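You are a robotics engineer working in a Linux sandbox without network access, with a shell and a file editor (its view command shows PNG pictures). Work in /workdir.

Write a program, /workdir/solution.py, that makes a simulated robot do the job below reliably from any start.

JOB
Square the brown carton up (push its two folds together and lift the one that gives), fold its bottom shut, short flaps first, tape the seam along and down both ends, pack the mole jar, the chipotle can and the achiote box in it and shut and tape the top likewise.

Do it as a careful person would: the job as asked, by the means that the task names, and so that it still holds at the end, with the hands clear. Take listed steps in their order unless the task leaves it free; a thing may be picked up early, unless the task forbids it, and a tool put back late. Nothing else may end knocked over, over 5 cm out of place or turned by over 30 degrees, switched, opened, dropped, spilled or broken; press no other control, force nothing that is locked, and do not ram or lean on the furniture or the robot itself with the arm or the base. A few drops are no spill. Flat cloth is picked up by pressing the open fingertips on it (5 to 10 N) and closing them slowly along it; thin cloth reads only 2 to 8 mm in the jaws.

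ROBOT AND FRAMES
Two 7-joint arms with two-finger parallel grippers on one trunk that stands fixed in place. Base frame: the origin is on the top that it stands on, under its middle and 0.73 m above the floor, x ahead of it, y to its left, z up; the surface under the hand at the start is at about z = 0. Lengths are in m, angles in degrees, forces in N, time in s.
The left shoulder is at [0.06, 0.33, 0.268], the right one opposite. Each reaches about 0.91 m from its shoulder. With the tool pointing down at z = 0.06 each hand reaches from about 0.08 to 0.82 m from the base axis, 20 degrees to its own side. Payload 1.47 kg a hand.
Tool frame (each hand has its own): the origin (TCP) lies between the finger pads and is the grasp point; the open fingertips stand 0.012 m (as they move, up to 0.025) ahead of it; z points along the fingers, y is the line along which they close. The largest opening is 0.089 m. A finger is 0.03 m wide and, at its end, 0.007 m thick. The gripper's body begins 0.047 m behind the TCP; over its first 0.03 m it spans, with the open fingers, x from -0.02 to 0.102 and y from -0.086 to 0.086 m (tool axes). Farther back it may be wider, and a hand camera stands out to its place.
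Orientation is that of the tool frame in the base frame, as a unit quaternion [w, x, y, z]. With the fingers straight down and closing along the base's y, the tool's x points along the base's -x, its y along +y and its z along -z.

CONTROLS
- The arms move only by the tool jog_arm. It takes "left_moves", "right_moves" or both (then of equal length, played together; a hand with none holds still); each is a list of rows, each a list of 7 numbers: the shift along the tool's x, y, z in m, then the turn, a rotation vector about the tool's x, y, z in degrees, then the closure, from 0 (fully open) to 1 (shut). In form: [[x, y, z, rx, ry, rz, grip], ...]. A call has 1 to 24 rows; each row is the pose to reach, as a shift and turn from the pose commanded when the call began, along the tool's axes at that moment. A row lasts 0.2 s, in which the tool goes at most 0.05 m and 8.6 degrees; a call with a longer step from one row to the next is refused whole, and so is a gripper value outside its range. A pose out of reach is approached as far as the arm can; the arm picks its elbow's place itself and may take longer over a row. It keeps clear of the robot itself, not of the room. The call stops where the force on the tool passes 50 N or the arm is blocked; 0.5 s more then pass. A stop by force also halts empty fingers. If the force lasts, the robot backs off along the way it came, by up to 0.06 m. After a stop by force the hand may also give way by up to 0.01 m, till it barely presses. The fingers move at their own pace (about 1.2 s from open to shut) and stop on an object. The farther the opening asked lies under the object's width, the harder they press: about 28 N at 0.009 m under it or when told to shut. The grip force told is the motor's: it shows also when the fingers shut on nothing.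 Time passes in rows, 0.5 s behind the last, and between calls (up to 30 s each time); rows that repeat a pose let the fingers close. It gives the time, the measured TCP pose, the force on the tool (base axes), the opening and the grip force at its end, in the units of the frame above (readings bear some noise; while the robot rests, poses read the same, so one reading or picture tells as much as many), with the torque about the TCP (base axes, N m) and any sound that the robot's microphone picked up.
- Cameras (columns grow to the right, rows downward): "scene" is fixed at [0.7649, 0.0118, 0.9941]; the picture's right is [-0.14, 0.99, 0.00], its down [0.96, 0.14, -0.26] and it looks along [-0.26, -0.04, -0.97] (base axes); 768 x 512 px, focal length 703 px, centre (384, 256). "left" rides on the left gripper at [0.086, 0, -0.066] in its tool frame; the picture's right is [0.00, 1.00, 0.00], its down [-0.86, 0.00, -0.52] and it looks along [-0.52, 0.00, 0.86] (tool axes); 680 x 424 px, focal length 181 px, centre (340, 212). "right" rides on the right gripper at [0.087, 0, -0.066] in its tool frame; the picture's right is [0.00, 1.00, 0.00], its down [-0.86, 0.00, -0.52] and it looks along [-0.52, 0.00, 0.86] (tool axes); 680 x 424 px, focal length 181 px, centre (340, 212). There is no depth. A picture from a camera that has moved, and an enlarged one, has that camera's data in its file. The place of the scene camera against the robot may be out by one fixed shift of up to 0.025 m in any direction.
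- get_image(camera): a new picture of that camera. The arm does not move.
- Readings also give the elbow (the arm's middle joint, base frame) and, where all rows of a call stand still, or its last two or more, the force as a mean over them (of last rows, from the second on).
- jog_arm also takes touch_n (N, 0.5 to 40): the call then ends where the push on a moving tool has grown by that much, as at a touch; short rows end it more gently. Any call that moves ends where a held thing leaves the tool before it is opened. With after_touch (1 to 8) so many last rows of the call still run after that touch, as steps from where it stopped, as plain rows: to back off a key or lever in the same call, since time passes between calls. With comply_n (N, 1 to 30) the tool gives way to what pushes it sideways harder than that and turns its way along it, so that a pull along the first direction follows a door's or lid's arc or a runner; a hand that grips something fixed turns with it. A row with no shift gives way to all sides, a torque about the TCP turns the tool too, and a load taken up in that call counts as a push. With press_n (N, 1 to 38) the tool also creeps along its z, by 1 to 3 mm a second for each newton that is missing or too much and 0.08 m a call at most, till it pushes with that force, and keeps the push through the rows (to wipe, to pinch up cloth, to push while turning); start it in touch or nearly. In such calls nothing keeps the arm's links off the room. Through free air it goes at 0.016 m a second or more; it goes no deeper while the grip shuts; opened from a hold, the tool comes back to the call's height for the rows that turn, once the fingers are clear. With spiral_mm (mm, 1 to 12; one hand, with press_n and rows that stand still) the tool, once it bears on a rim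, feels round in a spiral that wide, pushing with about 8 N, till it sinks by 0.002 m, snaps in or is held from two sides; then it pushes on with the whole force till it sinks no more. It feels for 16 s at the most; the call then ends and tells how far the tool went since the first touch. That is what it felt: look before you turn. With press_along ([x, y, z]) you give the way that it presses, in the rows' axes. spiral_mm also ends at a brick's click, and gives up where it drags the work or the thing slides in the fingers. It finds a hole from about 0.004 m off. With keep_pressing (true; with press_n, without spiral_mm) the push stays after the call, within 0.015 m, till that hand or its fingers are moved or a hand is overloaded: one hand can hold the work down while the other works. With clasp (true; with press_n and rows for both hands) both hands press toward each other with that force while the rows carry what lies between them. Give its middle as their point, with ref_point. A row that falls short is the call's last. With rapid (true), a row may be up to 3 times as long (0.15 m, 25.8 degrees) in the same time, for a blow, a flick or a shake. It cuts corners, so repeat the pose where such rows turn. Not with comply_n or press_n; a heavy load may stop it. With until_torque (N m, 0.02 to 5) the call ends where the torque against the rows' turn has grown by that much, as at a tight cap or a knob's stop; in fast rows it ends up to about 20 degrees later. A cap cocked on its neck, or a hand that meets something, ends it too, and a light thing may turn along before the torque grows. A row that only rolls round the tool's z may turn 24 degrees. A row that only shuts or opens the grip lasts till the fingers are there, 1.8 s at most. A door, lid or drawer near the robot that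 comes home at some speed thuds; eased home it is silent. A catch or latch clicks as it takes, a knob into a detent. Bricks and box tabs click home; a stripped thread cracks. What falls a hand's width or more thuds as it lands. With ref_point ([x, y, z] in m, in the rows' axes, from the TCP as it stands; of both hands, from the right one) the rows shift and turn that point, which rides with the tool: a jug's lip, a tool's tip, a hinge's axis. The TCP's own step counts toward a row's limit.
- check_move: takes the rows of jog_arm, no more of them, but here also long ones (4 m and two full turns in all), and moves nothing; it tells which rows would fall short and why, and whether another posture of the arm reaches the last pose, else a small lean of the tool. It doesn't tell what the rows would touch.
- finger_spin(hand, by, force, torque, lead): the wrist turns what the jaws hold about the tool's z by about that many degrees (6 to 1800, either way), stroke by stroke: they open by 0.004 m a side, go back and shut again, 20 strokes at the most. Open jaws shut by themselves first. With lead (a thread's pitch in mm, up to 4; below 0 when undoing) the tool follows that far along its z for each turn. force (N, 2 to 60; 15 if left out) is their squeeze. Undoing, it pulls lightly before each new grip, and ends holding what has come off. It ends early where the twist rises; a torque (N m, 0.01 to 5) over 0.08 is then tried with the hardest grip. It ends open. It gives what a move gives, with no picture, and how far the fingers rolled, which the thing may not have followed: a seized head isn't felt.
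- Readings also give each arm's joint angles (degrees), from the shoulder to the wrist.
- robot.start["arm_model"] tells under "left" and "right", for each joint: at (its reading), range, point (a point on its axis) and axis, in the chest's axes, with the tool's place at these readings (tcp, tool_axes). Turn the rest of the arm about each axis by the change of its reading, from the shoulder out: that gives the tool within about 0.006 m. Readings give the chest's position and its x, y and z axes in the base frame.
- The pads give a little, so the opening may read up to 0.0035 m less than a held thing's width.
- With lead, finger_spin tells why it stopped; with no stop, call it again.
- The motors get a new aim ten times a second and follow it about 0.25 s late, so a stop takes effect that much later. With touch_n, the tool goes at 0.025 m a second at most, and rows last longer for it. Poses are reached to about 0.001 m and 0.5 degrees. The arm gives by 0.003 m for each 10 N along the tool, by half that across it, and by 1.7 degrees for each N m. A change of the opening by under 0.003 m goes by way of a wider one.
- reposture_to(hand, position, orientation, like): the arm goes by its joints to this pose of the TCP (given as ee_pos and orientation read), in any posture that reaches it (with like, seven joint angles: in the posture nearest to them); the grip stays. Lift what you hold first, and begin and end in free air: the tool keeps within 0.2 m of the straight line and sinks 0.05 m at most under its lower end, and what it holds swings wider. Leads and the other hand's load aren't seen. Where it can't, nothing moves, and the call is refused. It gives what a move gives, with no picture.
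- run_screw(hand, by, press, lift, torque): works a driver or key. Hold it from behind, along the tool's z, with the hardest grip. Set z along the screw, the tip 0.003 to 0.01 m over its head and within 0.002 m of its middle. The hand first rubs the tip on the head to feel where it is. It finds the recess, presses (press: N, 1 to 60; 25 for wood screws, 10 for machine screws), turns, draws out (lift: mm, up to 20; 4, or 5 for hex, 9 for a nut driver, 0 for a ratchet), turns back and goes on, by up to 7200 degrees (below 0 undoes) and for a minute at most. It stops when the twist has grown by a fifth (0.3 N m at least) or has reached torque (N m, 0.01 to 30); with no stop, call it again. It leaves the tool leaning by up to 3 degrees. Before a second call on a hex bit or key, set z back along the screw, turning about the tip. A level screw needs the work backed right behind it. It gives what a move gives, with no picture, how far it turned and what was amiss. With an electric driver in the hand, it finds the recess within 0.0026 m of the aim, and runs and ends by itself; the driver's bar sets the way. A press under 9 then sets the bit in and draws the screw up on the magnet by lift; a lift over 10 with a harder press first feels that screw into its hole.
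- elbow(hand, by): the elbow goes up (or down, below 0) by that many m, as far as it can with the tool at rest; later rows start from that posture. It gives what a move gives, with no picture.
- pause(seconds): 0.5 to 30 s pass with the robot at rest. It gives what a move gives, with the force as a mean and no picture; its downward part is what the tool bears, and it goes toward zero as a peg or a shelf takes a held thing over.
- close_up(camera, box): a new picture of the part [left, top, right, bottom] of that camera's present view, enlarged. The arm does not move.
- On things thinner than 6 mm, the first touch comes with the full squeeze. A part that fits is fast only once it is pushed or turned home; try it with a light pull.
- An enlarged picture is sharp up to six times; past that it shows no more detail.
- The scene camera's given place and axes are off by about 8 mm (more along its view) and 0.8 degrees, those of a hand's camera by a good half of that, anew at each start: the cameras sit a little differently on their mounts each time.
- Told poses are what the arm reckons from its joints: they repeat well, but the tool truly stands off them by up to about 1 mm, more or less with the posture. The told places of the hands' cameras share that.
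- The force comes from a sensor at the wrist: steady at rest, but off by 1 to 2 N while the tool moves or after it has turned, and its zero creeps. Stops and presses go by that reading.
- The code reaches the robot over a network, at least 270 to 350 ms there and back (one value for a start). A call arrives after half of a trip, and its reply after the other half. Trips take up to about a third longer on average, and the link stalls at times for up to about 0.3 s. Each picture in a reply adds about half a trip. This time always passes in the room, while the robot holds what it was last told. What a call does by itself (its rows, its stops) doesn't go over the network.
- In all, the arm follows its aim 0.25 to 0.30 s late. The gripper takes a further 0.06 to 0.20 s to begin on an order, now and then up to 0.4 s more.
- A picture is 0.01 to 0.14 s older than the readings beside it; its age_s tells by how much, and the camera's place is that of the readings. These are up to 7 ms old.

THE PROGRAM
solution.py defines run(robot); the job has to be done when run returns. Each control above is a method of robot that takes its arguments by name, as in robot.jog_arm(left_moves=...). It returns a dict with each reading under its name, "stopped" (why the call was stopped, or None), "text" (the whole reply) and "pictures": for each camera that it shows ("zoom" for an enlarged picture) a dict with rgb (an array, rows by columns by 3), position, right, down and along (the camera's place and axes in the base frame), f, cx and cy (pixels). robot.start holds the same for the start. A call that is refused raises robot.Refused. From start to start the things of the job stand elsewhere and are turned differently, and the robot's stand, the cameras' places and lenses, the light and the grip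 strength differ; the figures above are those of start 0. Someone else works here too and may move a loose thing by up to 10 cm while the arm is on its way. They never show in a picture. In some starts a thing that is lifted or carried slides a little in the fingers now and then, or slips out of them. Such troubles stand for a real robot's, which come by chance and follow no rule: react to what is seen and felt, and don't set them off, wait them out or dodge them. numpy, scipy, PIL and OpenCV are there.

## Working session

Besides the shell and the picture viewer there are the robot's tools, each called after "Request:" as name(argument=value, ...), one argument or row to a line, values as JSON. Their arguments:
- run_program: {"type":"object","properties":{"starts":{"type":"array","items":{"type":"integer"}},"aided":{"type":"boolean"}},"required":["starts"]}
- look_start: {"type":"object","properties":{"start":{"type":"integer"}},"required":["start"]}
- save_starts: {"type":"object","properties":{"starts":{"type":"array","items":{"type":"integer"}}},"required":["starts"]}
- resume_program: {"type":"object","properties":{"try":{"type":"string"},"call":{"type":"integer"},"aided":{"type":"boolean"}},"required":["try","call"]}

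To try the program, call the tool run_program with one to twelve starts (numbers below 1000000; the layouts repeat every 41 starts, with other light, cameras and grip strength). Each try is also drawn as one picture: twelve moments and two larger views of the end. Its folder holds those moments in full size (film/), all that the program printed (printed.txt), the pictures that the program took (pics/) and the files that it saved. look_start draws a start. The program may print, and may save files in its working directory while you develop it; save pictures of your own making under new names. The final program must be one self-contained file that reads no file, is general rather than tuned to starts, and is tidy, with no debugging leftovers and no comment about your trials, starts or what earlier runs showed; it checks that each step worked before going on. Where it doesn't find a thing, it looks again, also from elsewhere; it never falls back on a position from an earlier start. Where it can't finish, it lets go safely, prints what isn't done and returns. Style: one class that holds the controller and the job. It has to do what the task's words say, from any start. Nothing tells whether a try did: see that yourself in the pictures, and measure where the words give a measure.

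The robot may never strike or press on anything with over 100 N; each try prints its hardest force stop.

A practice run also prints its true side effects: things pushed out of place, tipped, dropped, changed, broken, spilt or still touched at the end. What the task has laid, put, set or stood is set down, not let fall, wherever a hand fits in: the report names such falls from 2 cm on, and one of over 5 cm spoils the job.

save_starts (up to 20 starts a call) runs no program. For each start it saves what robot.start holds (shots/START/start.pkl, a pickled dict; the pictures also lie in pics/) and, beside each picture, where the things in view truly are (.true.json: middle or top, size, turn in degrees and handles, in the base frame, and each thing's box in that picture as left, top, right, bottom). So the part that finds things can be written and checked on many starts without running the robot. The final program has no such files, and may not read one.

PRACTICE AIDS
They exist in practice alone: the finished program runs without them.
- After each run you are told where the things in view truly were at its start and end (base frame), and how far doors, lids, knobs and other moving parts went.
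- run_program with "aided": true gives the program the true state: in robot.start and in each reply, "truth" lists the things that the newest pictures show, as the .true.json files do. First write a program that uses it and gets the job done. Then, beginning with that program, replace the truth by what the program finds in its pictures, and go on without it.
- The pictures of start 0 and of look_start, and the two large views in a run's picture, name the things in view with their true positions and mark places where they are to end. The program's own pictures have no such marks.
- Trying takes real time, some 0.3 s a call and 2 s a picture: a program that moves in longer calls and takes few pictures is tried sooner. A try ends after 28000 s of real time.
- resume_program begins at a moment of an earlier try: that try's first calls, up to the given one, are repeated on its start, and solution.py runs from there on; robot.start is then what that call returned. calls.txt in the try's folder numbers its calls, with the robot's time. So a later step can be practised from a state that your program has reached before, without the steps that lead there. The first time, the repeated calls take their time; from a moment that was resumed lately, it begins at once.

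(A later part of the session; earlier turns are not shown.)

```bash
cd /workdir; cat > dev/fuzz.py <<'E'
import os,sys,pickle,traceback,io,contextlib,time,re; sys.path.insert(0,'/workdir/dev')
import dry,numpy as np
def one(start):
    ns,d=dry.make(start); vec,rot,UP,placed,HUB=(ns[k] for k in 'vec rot UP placed HUB'.split()); m=d.robot; T=time.process_time()
    f='/tmp/fz_%d.pkl'%start
    if not os.path.exists(f):
        with contextlib.redirect_stdout(io.StringIO()):
            for _,s in d.steps()[:6]: s()
        pickle.dump(({a:b for a,b in d.__dict__.items() if a not in ('robot','reply','arm')},m.q,m.g,m.cmd),open(f,'wb'))
    rng=np.random.default_rng(start+int(os.environ.get('SEED',0))); out=[]
    slide,release=d.slide,d.release
    def sl(name,way,options,n):
        slide(name,way,options,n)
        by=(placed(HUB,d.home[name][0])-placed(HUB,d.pose[name]))*(1,1,0); d.note(name,d.pose[name]+by*min(1,.18/np.linalg.norm(by))+rng.normal(0,1,3)*(.005,.005,8))
    def rl(h,p,g):
        if p[2]==12: d.lie='tape gun'
        release(h,p,g)
    d.slide,d.release=sl,rl
    for k in range(int(os.environ.get('N',5))):
        st,m.q,m.g,m.cmd=pickle.load(open(f,'rb')); d.__dict__.update(st); d.call('pause',seconds=1)
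        d.note('carton',d.pose['carton']+rng.normal(0,1,3)*(.004,.004,1.5)); home=d.pose['tape gun']; tag='-'
        if k<1: d.note('tape gun',home+rng.normal(0,1,3)*(.005,.005,2))
        else:
            d.home['tape gun']=home,None; d.lie='upside down' if k==4 else 'tape gun'
            while 1:
                s=1 if k>1 else .25
                hub=placed(HUB,home)+s*vec(rng.uniform(-.12,.1),rng.uniform(-.08,.15),0); yaw=home[2]+s*rng.normal(0,50)
                p=vec(*(hub-rot(UP,yaw)@HUB)[:2],yaw); d.note('tape gun',p)
                pts=np.concatenate([placed(x,p).reshape(-1,3) for x in d.outline('tape gun')])
                if ns['gap_to_blocks'](pts,0,d.blocks(('tape gun','table')))>.01: break
            tag='%s%s'%(d.lie[0],(p-home).round(2))
        buf=io.StringIO(); res=''
        with contextlib.redirect_stdout(buf):
            for d.failures in range(k>0,3):
                try: d.tape_half(); break
                except ns['Trouble'] as e: res+=' TROUBLE %s %s'%(e,[x.name for x in traceback.extract_tb(e.__traceback__)][2:7]); d.attempt('back off',d.back_off)
            else: res+=' FAILED held=%s'%d.held
        g=buf.getvalue().count('no glide')
        out.append(('\n    '+tag+res+' '+'; '.join(l for l in buf.getvalue().splitlines() if l.startswith('reach -'))[:200] if res else '')+' g%d t%.0f'%(g,d.gun_tilt))
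    return '%d: cpu %.0f '%(start,time.process_time()-T)+' |'.join(out)
if __name__=='__main__':
    from multiprocessing import Pool
    starts=[s for s in range(41) if s not in (17,38,30)]+[30] if sys.argv[1]=='all' else [int(a) for a in sys.argv[1].split(',')]
    for o in Pool(2).imap_unordered(one,starts): print(re.sub(r'(?<=\S) +',' ',o),flush=True)
E
timeout 900 python3 dev/fuzz.py all > /tmp/fuzz.txt 2>&1 &
sleep 200; cat /tmp/fuzz.txt
```

```text
0: cpu 12 g0 t18 | g0 t18 | g0 t18 | g0 t18 | g1 t18
1: cpu 13 g0 t18 | g1 t18 | g1 t18 | g1 t18 | g2 t18
2: cpu 10 g1 t18 | g0 t18 | g1 t18 | g0 t18 | g1 t18
3: cpu 14 g1 t18 | g1 t4 | g1 t10 | g1 t14 | g2 t18
4: cpu 14 g1 t18 | g1 t18 | g1 t18 | g1 t18 | g2 t18
5: cpu 12 g1 t18 | g1 t18 | g1 t18 | g1 t18 | g1 t18
6: cpu 12 g0 t18 | g0 t18 | g0 t18 | g1 t18 | g0 t18
7: cpu 15 g0 t14 | g0 t14 | g0 t14 | g0 t14 | g0 t14
8: cpu 12 g0 t18 | g0 t18 | g1 t18 | g0 t18 | g0 t18
9: cpu 17 g1 t14 | g1 t18 | g1 t18 | g1 t18 | g2 t14
10: cpu 13 g1 t18 | g1 t18 | g1 t18 | g1 t18 | g2 t18
11: cpu 12 g0 t14 | g0 t14 | g0 t14 | g0 t14 | g1 t14
12: cpu 14 g1 t14 | g0 t14 | g1 t14 | g1 t14 | g1 t14
13: cpu 12 g0 t18 | g0 t18 | g0 t18 | g0 t18 | g0 t18
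14: cpu 13 g1 t18 | g1 t18 | g0 t18 | g1 t18 | g1 t18
15: cpu 11 g1 t18 | g1 t18 | g1 t18 | g1 t18 | g2 t18
16: cpu 12 g0 t18 | g0 t18 | g0 t18 | g0 t18 | g1 t18
18: cpu 14 g1 t18 | g0 t18 | g1 t18 | g1 t18 | g1 t18
19: cpu 18 g1 t18 | g0 t18 | g0 t18 | g1 t18 | g1 t18
20: cpu 14 g0 t10 | g0 t10 | g0 t4 | g0 t10 | g0 t10
21: cpu 13 g0 t18 | g0 t18 | g1 t18 | g0 t18 | g1 t18
22: cpu 12 g0 t18 | g1 t18 | g0 t18 | g1 t18 | g0 t18
23: cpu 14 g1 t18 | g1 t10 | g0 t14 | g0 t14 | g1 t4
24: cpu 18 g1 t14 | g1 t18 | g1 t18 | g1 t18 | g2 t18
25: cpu 12 g0 t18 | g1 t18 | g0 t18 | g0 t18 | g0 t18
27: cpu 10 g0 t18 | g1 t18 | g0 t18 | g1 t18 | g2 t18
28: cpu 10 g1 t18 | g0 t18 | g0 t18 | g0 t18 | g1 t18
26: cpu 27 g0 t-1 | g0 t-1 | g0 t-1 | g0 t-1 | g1 t-1
```

```bash
cd /workdir; sleep 75; tail -n +29 /tmp/fuzz.txt; python3 - <<'E'
s=open('dev/fuzz.py').read()
s=s.replace("    d.slide,d.release=sl,rl\n","""    d.slide,d.release=sl,rl
    route,glide=d.route,d.glide; info=[]
    def gl(hand,path):
        now=d.aim[hand]; q=d.joints(hand); ok=glide(hand,path)
        if not ok:
            other=d.standing('left'); moved,between=ns['moved'],ns['between']; goal=path[0]
            high=[moved(w,(max(now[0][2],goal[0][2])-w[0][2])*UP) for w in (now,*between(now,goal,2))]
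            best=max((min(d.hand_gap(hand,l,avoid=other)*50,d.follow(hand,q[None],l+path,other)[0][0]),d.hand_gap(hand,l,avoid=other),d.follow(hand,q[None],l+path,other)[0][0]) for l in ([now,goal],[now,high[1],goal],[now,*high,goal]))
            info.append('%s h%.3f m%.2f'%('back' if 'set_down' in [x.name for x in traceback.extract_stack()] else 'out',*best[1:]))
        return ok
    def rt(hand,goal,margin=.03):
        q=d.joints(hand); w=route(hand,goal,margin)
        if hand in d.held and margin==.03:
            W=[q,*w]; p=d.arm[hand].pose(np.concatenate([np.linspace(a,b,8) for a,b in zip(W,W[1:])]))[0]
            info.append('%s dq%.0f z%.2f'%('L' if isinstance(w,np.ndarray) else 'RRT',np.abs(goal-q).max(),p[:,2].max()))
        return w
    d.route,d.glide=rt,gl
""").replace("+' g%d t%.0f'%(g,d.gun_tilt))","+' '+' '.join(info)); del info[:]")
open('dev/fuzz.py','w').write(s)
E
N=1 timeout 200 python3 dev/fuzz.py 2,3,4,5,9,10,12,14,15,18,19,23,24,28,8,0,1,6
```

```text
29: cpu 14 g0 t14 | g0 t14 | g0 t14 | g0 t14 | g0 t14
31: cpu 13 g0 t18 | g0 t18 | g1 t18 | g0 t18 | g1 t18
32: cpu 12 g0 t18 | g0 t18 | g0 t18 | g0 t18 | g0 t18
33: cpu 13 g1 t18 | g1 t18 | g1 t18 | g1 t18 | g1 t18
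34: cpu 13 g0 t14 | g0 t14 | g0 t14 | g0 t14 | g0 t14
35: cpu 15 g1 t18 | g1 t18 | g1 t18 | g1 t18 | g1 t18
36: cpu 14 g1 t18 | g1 t18 | g0 t18 | g0 t18 | g1 t18
37: cpu 14 g1 t18 | g1 t18 | g1 t18 | g1 t18 | g1 t18
39: cpu 13 g1 t18 | g1 t18 | g1 t18 | g1 t18 | g1 t18
40: cpu 13 g0 t18 | g1 t18 | g0 t18 | g0 t18 | g1 t18
3: cpu 1 back h0.021 m-1.26 RRT dq118 z0.32
2: cpu 1 back h0.021 m0.05 L dq120 z0.32
4: cpu 1 back h0.021 m-2.31 L dq154 z0.32
5: cpu 1 back h0.021 m-0.08 RRT dq131 z0.48
10: cpu 1 back h0.021 m-5.37 RRT dq132 z0.38
9: cpu 2 back h0.021 m-4.53 RRT dq122 z0.35
12: cpu 1 back h0.021 m0.10 RRT dq132 z0.73
14: cpu 1 back h0.021 m0.05 L dq118 z0.32
15: cpu 1 back h0.021 m-2.47 L dq154 z0.32
18: cpu 1 back h0.021 m-0.19 L dq131 z0.32
19: cpu 1 back h0.021 m-0.01 L dq122 z0.32
23: cpu 1 back h0.021 m-3.79 L dq151 z0.32
24: cpu 1 back h0.021 m-5.40 RRT dq146 z0.65
28: cpu 1 back h0.021 m0.09 L dq125 z0.32
8: cpu 1 
0: cpu 1 
1: cpu 1 
6: cpu 1 
```

```bash
cd /workdir; python3 - <<'E'
import sys; sys.path.insert(0,'dev')
from ed import sub
sub('c_motion','for q in self.route(hand, goals[hand]):','for q in self.route(hand, goals[hand], 0.012 if hand in self.held else 0.03):',
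 'def route(self, hand, goal, margin=0.03):','def route(self, hand, goal, margin):')
E
sed -i 's/margin==.03/margin in (.03,.012)/' dev/fuzz.py
N=5 timeout 280 python3 dev/fuzz.py all | sed 's/h0.0[12][0-9] //g'
cat > /tmp/carry.py <<'E'
import glob,re
for d in sorted(glob.glob('runs/073_*')+glob.glob('runs/068_*')):
    L=[l.split() for l in open(d+'/calls.txt') if re.match(r'\d',l)]
    s=''.join(l[3][0] for l in L)
    print(int(d.split('start')[1])%41,[len(m[1]) for m in re.finditer('j{6}(r+)jjjjjr',s)],end='; ')
E
python3 /tmp/carry.py
```

```text
1: cpu 8 | back m0.08 L dq121 z0.32 | back m0.04 L dq121 z0.32 | back m0.03 L dq121 z0.32 | back m-3.52 RRT dq144 z0.28 back m-0.02 L dq121 z0.32
0: cpu 8 | | | | back h-0.004 m0.74 L dq159 z0.26
2: cpu 6 back m0.05 L dq120 z0.32 | | back m-0.03 L dq122 z0.32 | | back m0.05 L dq122 z0.32
3: cpu 9 back m-1.26 L dq118 z0.32 | back m-0.70 L dq124 z0.32 | back m-0.91 L dq121 z0.32 | back m-1.22 L dq119 z0.32 | back h0.005 m-3.88 L dq151 z0.14 back m-1.15 L dq119 z0.32
4: cpu 7 back m-2.31 L dq154 z0.32 | back m-3.59 L dq152 z0.32 | back m-2.51 L dq152 z0.32 | back m-2.35 L dq153 z0.32 | back h-0.026 m-7.87 L dq181 z0.14 back m-0.24 L dq151 z0.32
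5: cpu 8 back m-0.08 L dq131 z0.32 | back m0.06 L dq130 z0.32 | back m-0.07 L dq131 z0.32 | back m-0.62 L dq131 z0.32 | back m-0.07 L dq130 z0.32
6: cpu 7 | | | back m-3.07 RRT dq135 z0.49 | 
7: cpu 5 | | | | 
8: cpu 7 | | back m-0.15 L dq126 z0.32 | | 
9: cpu 9 back m-4.53 RRT dq122 z0.46 | back m-5.49 L dq117 z0.32 | back m-1.60 L dq109 z0.32 | back m-5.55 L dq112 z0.32 | back h-0.030 m0.77 RRT dq171 z0.27 back m-5.30 L dq122 z0.32
10: cpu 6 back m-5.37 L dq132 z0.32 | back m-5.34 L dq132 z0.32 | back m-5.75 L dq133 z0.32 | back m-5.51 L dq131 z0.32 | back h-0.035 m0.82 RRT dq167 z0.27 back m-5.44 L dq133 z0.32
11: cpu 7 | | | | back h-0.064 m0.77 RRT dq168 z0.28
12: cpu 6 back m0.10 RRT dq132 z0.45 | | back m0.03 RRT dq127 z0.46 | back m0.03 RRT dq136 z0.45 | back m0.03 RRT dq133 z0.45
13: cpu 7 | | | | 
14: cpu 8 back m0.05 L dq118 z0.32 | back m-0.07 L dq122 z0.32 | | back m-0.06 L dq122 z0.32 | back m0.01 L dq121 z0.32
15: cpu 8 back m-2.47 L dq154 z0.32 | back m-1.26 L dq159 z0.32 | back m-2.83 L dq156 z0.32 | back m-2.85 L dq155 z0.32 | back h-0.017 m-6.49 L dq181 z0.14 back m-1.55 L dq155 z0.32
16: cpu 6 | | | | back m0.05 L dq135 z0.32
18: cpu 8 back m-0.19 L dq131 z0.32 | | back m-0.33 L dq133 z0.32 | back m-0.12 L dq132 z0.32 | back m-0.02 L dq132 z0.32
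19: cpu 8 back m-0.01 L dq122 z0.32 | | | back m-0.06 L dq124 z0.32 | back m-0.67 L dq123 z0.32
20: cpu 8 | | | | 
21: cpu 7 | | back m-0.06 L dq138 z0.32 | | back m0.06 L dq136 z0.32
22: cpu 7 | back m0.08 L dq121 z0.32 | | back m-0.11 L dq122 z0.32 | 
23: cpu 9 back m-3.79 L dq151 z0.32 | back m-4.67 L dq137 z0.32 | | | back m-4.67 L dq136 z0.32
24: cpu 7 back m-5.40 L dq146 z0.32 | back m-5.73 L dq132 z0.32 | back m-2.24 L dq130 z0.32 | back m-2.16 L dq132 z0.38 | back h-0.030 m0.68 RRT dq162 z0.27 back m-2.97 L dq134 z0.32
25: cpu 6 | back m-0.04 L dq124 z0.32 | | | 
26: cpu 6 | | | | back h-0.017 m-7.55 RRT dq188 z0.34
27: cpu 8 | back m0.10 L dq118 z0.32 | | back m-0.00 L dq118 z0.32 | back m-4.32 RRT dq145 z0.31 back m-0.02 L dq119 z0.32
28: cpu 7 back m0.09 L dq125 z0.32 | | | | back h-0.002 m1.00 L dq41 z0.13
29: cpu 5 | | | | 
31: cpu 5 | | back m-0.35 L dq141 z0.32 | | back m-2.22 L dq135 z0.32
32: cpu 5 | | | | 
33: cpu 6 back m-2.67 L dq143 z0.39 | back m-3.30 L dq137 z0.32 | back m-2.19 L dq139 z0.35 | back m-0.27 L dq134 z0.34 | back m-0.27 L dq135 z0.32
34: cpu 5 | | | | 
35: cpu 8 back m-5.17 L dq126 z0.32 | back m-5.06 L dq125 z0.32 | back m-5.11 L dq122 z0.32 | back m-5.02 L dq123 z0.32 | back m-4.77 L dq127 z0.32
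36: cpu 8 back m-0.61 L dq128 z0.32 | back m-0.09 L dq126 z0.32 | | | back m-0.19 L dq129 z0.32
37: cpu 9 back m0.02 L dq118 z0.32 | back m-0.04 L dq119 z0.32 | back m0.02 L dq118 z0.32 | back m0.04 L dq118 z0.32 | back m0.01 L dq118 z0.32
39: cpu 7 back m-0.68 L dq134 z0.32 | back m-1.85 L dq135 z0.32 | back m-0.24 L dq136 z0.32 | back m-2.21 L dq141 z0.32 | back m-0.23 L dq129 z0.32
40: cpu 7 | back m0.06 L dq118 z0.32 | | | back m0.09 L dq119 z0.32
30: cpu 5 | | back h-0.011 m0.82 L dq19 z0.14 | | back h-0.048 m0.82 L dq169 z0.26
18 [6]; 27 [4, 6]; 5 [4]; 7 []; 28 [4, 6]; 4 [4, 4]; 11 []; 28 []; 2 [6, 4, 5]; 27 [4]; 17 []; 27 [4, 4, 7]; 26 []; 33 [5, 5]; 30 []; 7 []; 8 [4]; 30 []; 14 [5, 4]; 37 [5]; 35 [4, 4]; 14 [5, 5]; 39 []; 38 []; 
```

```bash
cd /workdir; python3 - <<'E'
import sys; sys.path.insert(0,'dev')
from ed import sub
sub('c_motion','''        ends = gaps(np.array([start, goal])) - 0.003
''','''        line = np.linspace(start, goal, 5)
        p, R = arm.pose(line)
        ends = gaps(line[[0, -1]]) - 0.003
        ceiling = p[[0, -1], 2].max() + 1e-5 / margin ** 2 if hand in self.held else np.inf  # a load is carried low
''',
'''        line = np.linspace(start, goal, 5)
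        p, R = arm.pose(line)
        for rise in (0, 0.04''','''        for rise in (0, 0.04''',
'''            need = np.minimum(margin, np.minimum(ends[0] + 0.0005 * norm(q - start), ends[1] + 0.0005 * norm(q - goal)))
            return (gaps(q) >= need).all()''','''            need = np.minimum(margin, np.minimum(ends[0] + 0.0005 * norm(q - start), ends[1] + 0.0005 * norm(q - goal)))
            return arm.pose(q)[0][:, 2].max() < max(ceiling, 0.3) and (gaps(q) >= need).all()''')
E
N=5 timeout 280 python3 dev/fuzz.py 6,9,12,33,24,26,27,1,10,11 | sed 's/h0.0[12][0-9] //g'; SEED=100 N=5 timeout 280 python3 dev/fuzz.py 6,9,12,33,24,26 | sed 's/h0.0[12][0-9] //g'
```

```text
6: cpu 6 | | | back m-3.07 RRT dq135 z0.32 | 
9: cpu 9 back m-4.53 RRT dq122 z0.35 | back m-5.49 L dq117 z0.32 | back m-1.60 L dq109 z0.32 | back m-5.55 L dq112 z0.32 | back h-0.030 m0.77 RRT dq171 z0.27 back m-5.30 L dq122 z0.32
12: cpu 6 back m0.10 RRT dq132 z0.37 | | back m0.03 RRT dq127 z0.35 | back m0.03 RRT dq136 z0.35 | back m0.03 RRT dq133 z0.39
33: cpu 8 back m-2.67 RRT dq143 z0.33 | back m-3.30 L dq137 z0.32 | back m-2.19 L dq139 z0.35 | back m-0.27 L dq134 z0.34 | back m-0.27 L dq135 z0.32
24: cpu 7 back m-5.40 L dq146 z0.32 | back m-5.73 L dq132 z0.32 | back m-2.24 L dq130 z0.32 | back m-2.16 L dq132 z0.38 | back h-0.030 m0.68 RRT dq162 z0.27 back m-2.97 L dq134 z0.32
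27: cpu 5 | back m0.10 L dq118 z0.32 | | back m-0.00 L dq118 z0.32 | back m-4.32 RRT dq145 z0.27
26: cpu 7 | | | | back h-0.017 m-7.55 RRT dq188 z0.34
10: cpu 6 back m-5.37 L dq132 z0.32 | back m-5.34 L dq132 z0.32 | back m-5.75 L dq133 z0.32 | back m-5.51 L dq131 z0.32 | back h-0.035 m0.82 RRT dq167 z0.27 back m-5.44 L dq133 z0.32
1: cpu 6 | back m0.08 L dq121 z0.32 | back m0.04 L dq121 z0.32 | back m0.03 L dq121 z0.32 | back m-3.52 RRT dq144 z0.28 back m-0.02 L dq121 z0.32
11: cpu 6 | | | | back h-0.064 m0.77 RRT dq168 z0.28
6: cpu 7 | back m0.01 RRT dq133 z0.34 | back m-1.90 RRT dq137 z0.32 | back m0.07 L dq137 z0.32 | back m0.10 L dq137 z0.32
9: cpu 9 back m-5.14 L dq116 z0.32 | back m-5.56 L dq117 z0.32 | back m-4.87 L dq110 z0.32 | back m-4.46 L dq120 z0.32 | back h-0.027 m0.64 L dq171 z0.26 back m-5.03 L dq114 z0.32
12: cpu 6 back m0.08 RRT dq130 z0.38 | back m0.08 RRT dq128 z0.34 | back m-0.03 RRT dq134 z0.32 | back m0.09 RRT dq135 z0.34 | back h0.001 m1.00 L dq55 z0.13
33: cpu 5 back m-2.87 L dq139 z0.32 | back m-2.66 L dq136 z0.32 | back m-1.62 L dq141 z0.32 | back m-4.94 L dq139 z0.32 | back m-2.90 L dq141 z0.32
26: cpu 7 | | | | back h-0.030 m-7.59 RRT dq186 z0.30
24: cpu 8 back m-5.53 L dq144 z0.32 | back m-5.40 L dq145 z0.32 | back h-0.002 m1.00 L dq32 z0.14 back m-3.28 L dq127 z0.34 | back m-3.40 L dq132 z0.32 | back h-0.011 m1.00 L dq56 z0.13 back h-0.032 m0.67 RRT dq160 z0.27 back m-5.70 L dq131 z0.32
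```

```bash
cd /workdir; python3 - <<'E'
import sys; sys.path.insert(0,'dev')
from ed import sub
sub('c_motion','''        ceiling = p[[0, -1], 2].max() + 1e-5 / margin ** 2 if hand in self.held else np.inf  # a load is carried low
''','''        # A load is carried low, and not much farther out than at either end of its way.
        bounds = (p[[0, -1]] @ self.facing).max(0).clip((0, np.inf, 0.23)) + (1e-5 / margin ** 2 if hand in self.held else np.inf)
''',
'''arm.pose(q)[0][:, 2].max() < max(ceiling, 0.3) and''','''(arm.pose(q)[0] @ self.facing < bounds).all() and''')
E
sed -n '/def route/,/trees = /p' src/c_motion.py; timeout 420 python3 dev/dry.py 12,9,26,8,2,18,24,36,6,39,20,33
```

```text
    def route(self, hand, goal, margin):
        """Postures by which an arm gets to a goal through free air, with this margin or, failing that, a smaller one."""
        arm, grip, start = self.arm[hand], self.aim[hand][2], self.joints(hand)
        blocks, other, own = self.blocks(), self.standing(OTHER[hand]), len(ARM_BALLS)

        def gaps(q):
            centres, radii = self.body(hand, q, grip)
            foot = [block(arm.points[0] - 0.15 * UP, np.eye(3), (0.11, 0.11, 0.3))]
            return np.minimum.reduce([gap_to_blocks(centres, radii, blocks), gap_to_balls(centres, radii, *other) - 0.01,
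                                      gap_to_blocks(centres[:, own - 4:], radii[own - 4:], foot),
                                      gap_to_balls(centres[:, own - 3:], radii[own - 3:], centres[:, :7], radii[:7]),
                                      gap_to_balls(centres[:, own + 1:], radii[own + 1:], centres[:, 7:12], radii[7:12]) + 0.01])

        line = np.linspace(start, goal, 5)
        p, R = arm.pose(line)
        ends = gaps(line[[0, -1]]) - 0.003
        # A load is carried low, and not much farther out than at either end of its way.
        bounds = (p[[0, -1]] @ self.facing).max(0).clip((0, np.inf, 0.23)) + (1e-5 / margin ** 2 if hand in self.held else np.inf)

        def free(a, b):
            q = np.linspace(a, b, int(np.abs(b - a).max() / 3) + 2)
            need = np.minimum(margin, np.minimum(ends[0] + 0.0005 * norm(q - start), ends[1] + 0.0005 * norm(q - goal)))
            return (arm.pose(q)[0] @ self.facing < bounds).all() and (gaps(q) >= need).all()

        def chain(tree, k):
            return [] if k < 0 else chain(tree, tree[k][1]) + [tree[k][0]]

        if hand not in self.held and free(start, goal):
            return [goal]
        for rise in (0, 0.04, 0.08, 0.13):  # the tool keeps over the straight line, and as low as it can
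            places = np.linspace(p[0], p[-1], 5) + rise * vec(0, 0.8, 1, 0.8, 0)[:, None] * UP
            way = arm.solve(line, places, R, 8, turned=False)[0]
            if arm.slack(way[1:-1]).min() > 5 and all(map(free, way, way[1:])):
                return way[1:]
        trees = [(start, -1)], [(goal, -1)]
12: cpu 27 (0.48 -0.12 95) <16> (0.48 -0.15 95) <10> (0.62 -0.03 95) <10> (0.62 -0.03 95) <10>
9: cpu 25 (0.45 -0.15 95) <13> (0.45 -0.15 95) <13> (0.54 -0.06 95) <10> (0.47 -0.09 102) <10>
26: cpu 93 (0.47 -0.21 109) <11> (0.47 -0.21 109) <11>
   [14] reach -1.04 left leaflet gap -0.022 ball 16 slack 12 haste 31 [ -34 -4 74 148 -79 5 -124]; TROUBLE the left arm has no room to work ['face_the_gun', 'set_for_tape', 'swivel', 'carry', 'approach'] (0.46 -0.18 116) <11> (0.46 -0.18 116) <11>
8: cpu 26 (0.55 -0.01 95) <10> (0.55 -0.01 95) <10> (0.56 -0.07 95) <13>
   [17] right room gap -0.020 ball 7 slack 7 haste 13 [126 -6 -79 138 59 -47 -33]; TROUBLE the right arm would hit something ['tape_half', 'lay_strip', 'move', 'guard'] (0.52 -0.10 95) <17>
2: cpu 31 (0.54 -0.01 95) <10> (0.45 -0.15 95) <13> (0.52 -0.12 95) <10> (0.52 -0.12 95) <10>
18: cpu 34 (0.54 -0.00 95) <10> (0.54 -0.00 95) <12> (0.54 -0.00 95) <13> (0.54 0.03 95) <13>
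24: cpu 38
   [1] drag [0.02 0 0 ] 0.010912608571233919 (0.48 -0.12 95) <14> (0.45 -0.09 95) <14> (0.51 -0.12 95) <10> (0.51 -0.12 95) <21>
36: cpu 57 (0.58 -0.00 95) <12> (0.53 -0.00 95) <10> (0.53 -0.12 95) <11> (0.53 -0.12 95) <12>
6: cpu 31 (0.50 -0.06 95) <10> (0.50 -0.06 95) <10> (0.46 -0.15 102) <10> (0.46 -0.15 102) <10>
39: cpu 58 (0.46 -0.09 95) <14> (0.46 -0.09 95) <14> (0.48 -0.20 95) <10> (0.48 -0.20 95) <10>
20: cpu 33 (0.52 0.02 95) <13> (0.52 0.02 95) <11> (0.55 0.06 95) <14> (0.55 0.06 95) <11>
33: cpu 36 (0.47 -0.06 95) <14> (0.47 -0.09 95) <14> (0.61 0.00 95) <10> (0.61 0.00 95) <10>
```

```bash
cd /workdir; cat > /tmp/t8.py <<'E'
import os,sys,pickle,traceback; sys.path.insert(0,'/workdir/dev')
import dry,numpy as np
s,k=int(sys.argv[1]),int(sys.argv[2])
ns,d=dry.make(s); S=pickle.load(open('/workdir/dev/drystates/drystate_%d.pkl'%s,'rb'))
st,d.robot.q,d.robot.g,d.robot.cmd=S[k]; d.__dict__.update(st); d.call('pause',seconds=1); d.failures=0
print(d.taping_tilt,d.free)
def spy(n):
    f=getattr(d,n)
    def g(*a,**k):
        r=f(*a,**k); print(n,r if n!='route' else np.round(r),d.joints('right').round()); return r
    setattr(d,n,g)
for n in 'hold_for_gun glide route take_gun roll'.split(): spy(n)
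try: d.tape_half()
except ns['Trouble'] as e: print(traceback.format_exc()[-900:])
E
python3 /tmp/t8.py 8 17; sed -n 1,60p dev/mock.py
```

```text
18 (np.float64(-0.6082421861493358), 0.46)
route [[  3.   8.   5. 122.  16.  41.  81.]] [  9.  11.   2. 117.  50.  59.  65.]
hold_for_gun ((14, True), np.float64(0.06382128683034125)) [  3.   8.   5. 122.  16.  41.  81.]
hold_for_gun ((18, False), np.float64(0.9837594200515933)) [  3.   8.   5. 122.  16.  41.  81.]
route [[  3.  41. -24.  77.  16.  83.  -3.]] [  3.   8.   5. 122.  16.  41.  81.]
take_gun 70.0 [  3.  41. -24.  78.  16.  82.  -3.]
glide True [106. -34. -96. 157.  13. -57. -31.]
roll None [109. -30. -91. 156.  21. -58. -30.]
roll None [102. -28. -83. 155.  24. -54. -30.]
roll None [104. -15. -72. 151.  37. -50. -24.]
roll None [111.  -2. -75. 148.  41. -46. -15.]
roll None [112.  11. -71. 144.  46. -40.  -7.]
right room gap -0.020 ball 7 slack 7 haste 13 [126.  -6. -79. 138.  59. -47. -33.]
Traceback (most recent call last):
  File "/tmp/t8.py", line 13, in <module>
    try: d.tape_half()
         ~~~~~~~~~~~^^
  File "/tmp/dry_src_23.py", line 1658, in tape_half
    self.lay_strip()
    ~~~~~~~~~~~~~~^^
  File "/tmp/dry_src_23.py", line 1621, in lay_strip
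    self.move(steps[-3:], step=0.03)
    ~~~~~~~~~^^^^^^^^^^^^^^^^^^^^^^^
  File "/tmp/dry_src_23.py", line 560, in move
    self.guard(h, [row[h] for row in batch])
    ~~~~~~~~~~^^^^^^^^^^^^^^^^^^^^^^^^^^^^^^
  File "/tmp/dry_src_23.py", line 668, in guard
    raise Trouble(f"the {hand} arm would hit something")
Trouble: the right arm would hit something

"""Kinematic stand-in for the robot (no contacts). python3 dev/mock.py START [run call]"""
import sys,pickle,runpy,os,numpy as np
sys.path.insert(0,'/workdir/dev'); sys.path.insert(0,'/workdir')
from scipy.spatial.transform import Rotation as Rot
import lib
class Mock:
    class Refused(Exception): pass
    def __init__(s,ns,start,reply=None):
        s.start=pickle.load(open(f'/workdir/shots/{start}/start.pkl','rb')); s.ns=ns
        if reply: s.start.update({k:v for k,v in reply.items() if k!='truth'})
        H=('left','right'); s.arm={h:ns['Arm'](s.start['arm_model'][h],np.array([0,0,.268])) for h in H}
        s.q={h:np.array([s.start[h+'_joint angles']]) for h in H}; s.g={h:0 for h in H}; s.t=0
        s.cmd={h:[x[0] for x in s.arm[h].pose(s.q[h])] for h in H}; s.start.update(s.rep())
    def rep(s,stopped=None):
        o=dict(stopped=stopped,text='',time=s.t,pictures=s.start['pictures'])
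        for h in s.q:
            p,R=s.arm[h].pose(s.q[h]); o[h+'_ee_pos']=p[0].tolist(); o[h+'_orientation']=np.roll(Rot.from_matrix(R[0]).as_quat(),1).tolist()
            o[h+'_joint angles']=s.q[h][0].tolist(); o[h+'_wrist_force']=[0,0,0.]; o[h+'_torque']=[0,0,0.]; o[h+'_gripper_width']=.0888*(1-s.g[h]); o[h+'_gripper_force']=0
        return o
    def jog_arm(s,**k):
        for h in s.q:
            p0,R0=s.cmd[h]
            for r in k.get(h+'_moves',[]):
                p=p0+R0@r[:3]; R=R0@Rot.from_rotvec(r[3:6],degrees=True).as_matrix()
                s.q[h]=s.arm[h].solve(s.q[h],p,R,6)[0]; s.cmd[h]=p,R; s.g[h]=r[6]
        s.t+=1; return s.rep()
    def reposture_to(s,hand,position,orientation,like):
        s.q[hand]=np.array([like]); s.cmd[hand]=[x[0] for x in s.arm[hand].pose(s.q[hand])]; return s.rep()
    def pause(s,**k): return s.rep()
    get_image=close_up=pause
if __name__=='__main__':
    os.makedirs('/tmp/mock',exist_ok=True); os.chdir('/tmp/mock')
    ns=runpy.run_path('/workdir/solution.py'); rep=None
    if len(sys.argv)>2: rep=pickle.load(open('/workdir/runs/%s/state_%s.pkl'%tuple(sys.argv[2:4]),'rb'))['_reply']
    ns['run'](Mock(ns,int(sys.argv[1]),rep))
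```

```bash
cd /workdir; python3 - <<'E'
import sys; sys.path.insert(0,'dev')
from ed import sub
sub('c_motion','''lead + path, other)[0][0] > 0.1:
                return self.go(hand, *lead[1:], step=0.03)''','''lead + path, other)[0][0] > 0.15:
                return self.go(hand, *lead[1:], step=0.03) and self.follow(hand, self.joints(hand)[None], path, other)[0][0] > 0''',
'Tells whether the arm can go that way."""','Tells whether it is there, in a posture that suits the path."""')
sub('e_job','self.hold_for_gun(holds, 0.15)[1] < 0.15','self.hold_for_gun(holds, 0.2)[1] < 0.2')
E
python3 /tmp/t8.py 8 17 | tail -22;  timeout 420 python3 dev/dry.py 8,14,5,27; grep -n "def densify" -A8 src/*.py; python3 build.py final; python3 dev/lint.py; cp solution.py final_075.py; cp -r src src_075; python3 -c "
import random
s=random.SystemRandom().sample(range(1000,1000000),12); print(s,[x%41 for x in s])"
```

```text
18 (np.float64(-0.6082421861493358), 0.46)
route [[  3.   8.   5. 122.  16.  41.  81.]] [  9.  11.   2. 117.  50.  59.  65.]
hold_for_gun ((14, True), np.float64(0.06382128683034125)) [  3.   8.   5. 122.  16.  41.  81.]
hold_for_gun ((18, False), np.float64(0.9837594200515933)) [  3.   8.   5. 122.  16.  41.  81.]
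route [[  3.  41. -24.  77.  16.  83.  -3.]] [  3.   8.   5. 122.  16.  41.  81.]
take_gun 70.0 [  3.  41. -24.  78.  16.  82.  -3.]
glide False [106. -34. -96. 157.  13. -57. -31.]
reach 0.35 right leaflet gap 0.032 ball 14 slack 12 haste 25 [ 95.  16. -95. 157. -16. -51.  32.]
route [[ 102.   15. -112.  154.  -30.  -49.   37.]
 [  66.   25.  -75.  155.  -24.  -63.   40.]] [106. -34. -96. 157.  13. -57. -31.]
roll None [ 83.  20. -84. 156. -17. -56.  35.]
roll None [ 95.  18. -97. 156. -18. -51.  34.]
roll None [ 115.   30. -108.  155.  -16.  -41.   47.]
roll None [ 119.   35. -104.  153.  -10.  -36.   51.]
roll None [ 122.   41. -100.  149.   -5.  -30.   54.]
no glide right
glide False [ 126.  -13. -124.  157.   -4.  -56.   -2.]
route [[ 95.  17. -96. 156.  -0. -45.  -2.]
 [ 68. -21. -75. 127.   5.  33.  -1.]
 [ 34.  15. -46. 104.   8.  60.  -1.]
 [ -1.  39. -19.  77.  12.  84.  -1.]] [ 126.  -13. -124.  157.   -4.  -56.   -2.]
8: cpu 37 (0.55 -0.01 95) <10> (0.55 -0.01 95) <10> (0.56 -0.07 95) <20> (0.52 -0.10 95) <14>
14: cpu 32 (0.51 -0.03 95) <12> (0.51 -0.03 95) <12> (0.54 0.00 95) <10> (0.54 0.00 95) <14>
5: cpu 36
   [1] drag [ 0.02 -0.03 16 ] 0.01645607852590844 (0.51 -0.04 95) <12> (0.51 -0.04 95) <12> (0.57 0.03 95) <10> (0.57 0.03 95) <10>
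27: cpu 28 (0.54 0.00 95) <12> (0.54 0.00 95) <10> (0.54 0.00 95) <13> (0.54 0.00 95) <10>
src/a_geom.py:78:def densify(path, step=0.04, turn=12):
src/a_geom.py-79-    return [path[0]] + [w for a, b in zip(path, path[1:]) for w in between(a, b, steps_between(a, b, step, turn))]
src/a_geom.py-80-
src/a_geom.py-81-
src/a_geom.py-82-def block(centre, R, size):
src/a_geom.py-83-    """An obstacle: a box with these axes."""
src/a_geom.py-84-    return np.asarray(centre, float), R, np.asarray(size, float) / 2
src/a_geom.py-85-
src/a_geom.py-86-
1807 lines; longest 149 prints 3 open( 0 DEV 0 truth 0
[227202, 854434, 833926, 598388, 58207, 241043, 655448, 705634, 135427, 807337, 584792, 614272] [21, 35, 27, 34, 28, 4, 22, 24, 4, 6, 9, 10]
```

Request:
run_program(
  starts=[227202,854434,833926,598388,58207,241043,655448,705634,135427,807337,584792,614272],
)

```text
start 227202: the program ran to its end; ended at 1279 s after 673 calls; force stops 0; side effects: none; picture: runs/075_start227202/film.png
truly, at the start (base frame, m): mole jar middle [0.699, 0.362, 0.038], turned -59.0 degrees; brown carton inside top [0.664, -0.146, 0.089], turned 93.0 degrees; chipotle can middle [0.61, 0.328, 0.027], turned -77.0 degrees; achiote box middle [0.522, 0.293, 0.019], turned -65.0 degrees; carton leaflet middle [0.273, -0.032, 0.133], turned 74.0 degrees; brown carton left top flap middle [0.532, -0.188, 0.009], turned to 0.0 degrees (shut 90.0, open 0.0); brown carton front top flap middle [0.526, -0.153, 0.002], turned to 0.0 degrees (shut 90.0, open 0.0); brown carton left wall middle [0.622, -0.183, 0.009], turned to 2.0 degrees (shut 90.0, open 0.0); brown carton back top flap middle [0.517, 0.016, 0.012], turned to 0.0 degrees (shut 90.0, open 0.0); red tape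 gun middle [0.617, -0.373, 0.029], turned -176.0 degrees; brown carton back wall middle [0.61, 0.022, 0.012], turned to 178.0 degrees (shut 90.0, open 0.0); aluminum tray middle [0.61, 0.328, 0.007], turned -69.0 degrees; brown carton left bottom flap middle [0.712, -0.178, 0.009], turned to 0.0 degrees (shut 90.0, open 0.0); brown carton front bottom flap middle [0.713, -0.143, 0.002], turned to 0.0 degrees (shut 90.0, open 0.0); brown carton back bottom flap middle [0.704, 0.027, 0.012], turned to 0.0 degrees (shut 90.0, open 0.0)
truly, at the end (base frame, m): brown carton middle [0.524, 0.019, 0.052], turned 97.0 degrees; brown carton right top flap middle [0.602, 0.11, 0.099], turned to 90.7 degrees (shut 90.0, open 0.0); brown carton front top flap middle [0.566, 0.024, 0.103], turned to 90.2 degrees (shut 90.0, open 0.0); brown carton right wall middle [0.595, 0.153, 0.052], turned to 88.1 degrees (shut 90.0, open 0.0); brown carton back top flap middle [0.653, 0.039, 0.103], turned to 90.0 degrees (shut 90.0, open 0.0); red tape gun middle [0.617, -0.384, 0.029], turned -174.0 degrees; brown carton left top flap middle [0.617, -0.047, 0.099], turned to 90.7 degrees (shut 90.0, open 0.0); brown carton back wall middle [0.695, 0.044, 0.052], turned to 91.9 degrees (shut 90.0, open 0.0); brown carton left wall middle [0.624, -0.09, 0.052], turned to 88.1 degrees (shut 90.0, open 0.0); aluminum tray middle [0.61, 0.328, 0.007], turned -69.0 degrees; carton leaflet middle [0.273, -0.032, 0.133], turned 74.0 degrees
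truly, parts that move: brown carton left top flap turns from 90 (shut) to 0 (open) degrees: 0 at the start, 0 to 148.9 on the way, 90.7 at the end; brown carton front top flap turns from 90 (shut) to 0 (open) degrees: 0 at the start, 0 to 90.2 on the way, 90.2 at the end; brown carton left wall turns from 90 (shut) to 0 (open) degrees: 2 at the start, 2 to 135 on the way, 88.1 at the end; brown carton back top flap turns from 90 (shut) to 0 (open) degrees: 0 at the start, -0.9 to 90.3 on the way, 90 at the end; brown carton back wall turns from 90 (shut) to 0 (open) degrees: 178 at the start, 45 to 178 on the way, 91.9 at the end; brown carton left bottom flap turns from 90 (shut) to 0 (open) degrees: 0 at the start, 0 to 149.4 on the way, 89.7 at the end; brown carton front bottom flap turns from 90 (shut) to 0 (open) degrees: 0 at the start, 0 to 90.1 on the way, 90 at the end; brown carton back bottom flap turns from 90 (shut) to 0 (open) degrees: 0 at the start, 0 to 90.3 on the way, 90 at the end
Trying to tape the first half of the top seam: the tape gun has slipped from the fingers.
The carton is packed, and taped shut at the bottom and the top.

start 854434: the program ran to its end; ended at 1207 s after 656 calls; force stops 0; side effects: none; picture: runs/075_start854434/film.png
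truly, at the start (base frame, m): mole jar middle [0.585, 0.2, 0.038], turned -119.0 degrees; brown carton inside top [0.589, -0.195, 0.089], turned 95.0 degrees; chipotle can middle [0.511, 0.26, 0.027], turned -137.0 degrees; achiote box middle [0.437, 0.32, 0.019], turned -125.0 degrees; carton leaflet middle [0.196, -0.031, 0.133], turned 98.0 degrees; aluminum tray middle [0.511, 0.26, 0.007], turned -129.0 degrees; brown carton back top flap middle [0.437, -0.038, 0.012], turned to 0.0 degrees (shut 90.0, open 0.0); brown carton front top flap middle [0.451, -0.208, 0.002], turned to 0.0 degrees (shut 90.0, open 0.0); brown carton left top flap middle [0.458, -0.242, 0.009], turned to 0.0 degrees (shut 90.0, open 0.0); brown carton back wall middle [0.53, -0.03, 0.012], turned to 178.0 degrees (shut 90.0, open 0.0); brown carton left wall middle [0.548, -0.234, 0.009], turned to 2.0 degrees (shut 90.0, open 0.0); brown carton back bottom flap middle [0.623, -0.022, 0.012], turned to 0.0 degrees (shut 90.0, open 0.0); brown carton front bottom flap middle [0.638, -0.191, 0.002], turned to 0.0 degrees (shut 90.0, open 0.0); brown carton left bottom flap middle [0.638, -0.226, 0.009], turned to 0.0 degrees (shut 90.0, open 0.0)
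truly, at the end (base frame, m): brown carton middle [0.458, -0.072, 0.052], turned 96.0 degrees; brown carton right top flap middle [0.537, 0.019, 0.099], turned to 90.7 degrees (shut 90.0, open 0.0); brown carton right wall middle [0.531, 0.062, 0.052], turned to 88.0 degrees (shut 90.0, open 0.0); brown carton left top flap middle [0.551, -0.138, 0.099], turned to 90.6 degrees (shut 90.0, open 0.0); brown carton left wall middle [0.557, -0.181, 0.052], turned to 88.0 degrees (shut 90.0, open 0.0); brown carton front top flap middle [0.501, -0.067, 0.103], turned to 90.2 degrees (shut 90.0, open 0.0); brown carton back top flap middle [0.587, -0.052, 0.103], turned to 90.0 degrees (shut 90.0, open 0.0); aluminum tray middle [0.511, 0.26, 0.007], turned -129.0 degrees; red tape gun middle [0.494, -0.519, 0.029], turned 154.0 degrees; brown carton back wall middle [0.63, -0.047, 0.052], turned to 92.0 degrees (shut 90.0, open 0.0); carton leaflet middle [0.196, -0.031, 0.133], turned 98.0 degrees
truly, parts that move: brown carton back top flap turns from 90 (shut) to 0 (open) degrees: 0 at the start, -1.5 to 90.3 on the way, 90 at the end; brown carton front top flap turns from 90 (shut) to 0 (open) degrees: 0 at the start, -0.5 to 90.2 on the way, 90.2 at the end; brown carton left top flap turns from 90 (shut) to 0 (open) degrees: 0 at the start, 0 to 148.9 on the way, 90.6 at the end; brown carton back wall turns from 90 (shut) to 0 (open) degrees: 178 at the start, 45 to 178 on the way, 92 at the end; brown carton left wall turns from 90 (shut) to 0 (open) degrees: 2 at the start, 2 to 135 on the way, 88 at the end; brown carton back bottom flap turns from 90 (shut) to 0 (open) degrees: 0 at the start, 0 to 90.3 on the way, 90 at the end; brown carton front bottom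 flap turns from 90 (shut) to 0 (open) degrees: 0 at the start, 0 to 90.3 on the way, 90 at the end; brown carton left bottom flap turns from 90 (shut) to 0 (open) degrees: 0 at the start, 0 to 149.9 on the way, 89.7 at the end
The carton is packed, and taped shut at the bottom and the top.

start 833926: the program ran to its end; ended at 1286 s after 670 calls; force stops 0; side effects: none; picture: runs/075_start833926/film.png
truly, at the start (base frame, m): mole jar middle [0.476, 0.28, 0.038], turned -104.0 degrees; brown carton inside top [0.575, -0.16, 0.089], turned 90.0 degrees; chipotle can middle [0.389, 0.319, 0.027], turned -122.0 degrees; achiote box middle [0.302, 0.358, 0.019], turned -110.0 degrees; carton leaflet middle [0.22, -0.075, 0.133], turned 90.0 degrees; brown carton left top flap middle [0.44, -0.195, 0.009], turned to 0.0 degrees (shut 90.0, open 0.0); brown carton front top flap middle [0.436, -0.16, 0.002], turned to 0.0 degrees (shut 90.0, open 0.0); brown carton back top flap middle [0.436, 0.01, 0.012], turned to 0.0 degrees (shut 90.0, open 0.0); brown carton left wall middle [0.53, -0.195, 0.009], turned to 2.0 degrees (shut 90.0, open 0.0); brown carton back wall middle [0.53, 0.01, 0.012], turned to 178.0 degrees (shut 90.0, open 0.0); aluminum tray middle [0.389, 0.319, 0.007], turned -114.0 degrees; brown carton left bottom flap middle [0.62, -0.195, 0.009], turned to 0.0 degrees (shut 90.0, open 0.0); brown carton front bottom flap middle [0.624, -0.16, 0.002], turned to 0.0 degrees (shut 90.0, open 0.0); red tape gun middle [0.511, -0.415, 0.029], turned -180.0 degrees; brown carton back bottom flap middle [0.624, 0.01, 0.012], turned to 0.0 degrees (shut 90.0, open 0.0)
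truly, at the end (base frame, m): brown carton middle [0.457, -0.014, 0.052], turned 98.0 degrees; brown carton right top flap middle [0.533, 0.079, 0.099], turned to 90.0 degrees (shut 90.0, open 0.0); brown carton right wall middle [0.526, 0.122, 0.052], turned to 88.2 degrees (shut 90.0, open 0.0); brown carton front top flap middle [0.5, -0.008, 0.103], turned to 90.3 degrees (shut 90.0, open 0.0); brown carton back top flap middle [0.586, 0.01, 0.103], turned to 90.0 degrees (shut 90.0, open 0.0); red tape gun middle [0.516, -0.426, 0.029], turned -177.0 degrees; brown carton left top flap middle [0.553, -0.077, 0.098], turned to 91.5 degrees (shut 90.0, open 0.0); brown carton back wall middle [0.629, 0.016, 0.052], turned to 91.8 degrees (shut 90.0, open 0.0); brown carton left wall middle [0.56, -0.119, 0.052], turned to 88.2 degrees (shut 90.0, open 0.0); aluminum tray middle [0.389, 0.319, 0.007], turned -114.0 degrees; carton leaflet middle [0.22, -0.075, 0.133], turned 90.0 degrees
truly, parts that move: brown carton left top flap turns from 90 (shut) to 0 (open) degrees: 0 at the start, 0 to 150.5 on the way, 91.5 at the end; brown carton front top flap turns from 90 (shut) to 0 (open) degrees: 0 at the start, -1.8 to 90.3 on the way, 90.3 at the end; brown carton back top flap turns from 90 (shut) to 0 (open) degrees: 0 at the start, -2.2 to 90.3 on the way, 90 at the end; brown carton left wall turns from 90 (shut) to 0 (open) degrees: 2 at the start, 2 to 135 on the way, 88.2 at the end; brown carton back wall turns from 90 (shut) to 0 (open) degrees: 178 at the start, 45 to 178 on the way, 91.8 at the end; brown carton left bottom flap turns from 90 (shut) to 0 (open) degrees: 0 at the start, 0 to 149.5 on the way, 89.7 at the end; brown carton front bottom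 flap turns from 90 (shut) to 0 (open) degrees: 0 at the start, 0 to 90.3 on the way, 90 at the end; brown carton back bottom flap turns from 90 (shut) to 0 (open) degrees: 0 at the start, 0 to 90.3 on the way, 90 at the end
Trying to tape the second half of the bottom seam: the tape gun has slipped from the fingers.
Trying to tape the second half of the top seam: the tape gun has slipped from the fingers.
The carton is packed, and taped shut at the bottom and the top.

start 598388: the program ran to its end; ended at 1189 s after 623 calls; force stops 0; side effects: none; picture: runs/075_start598388/film.png
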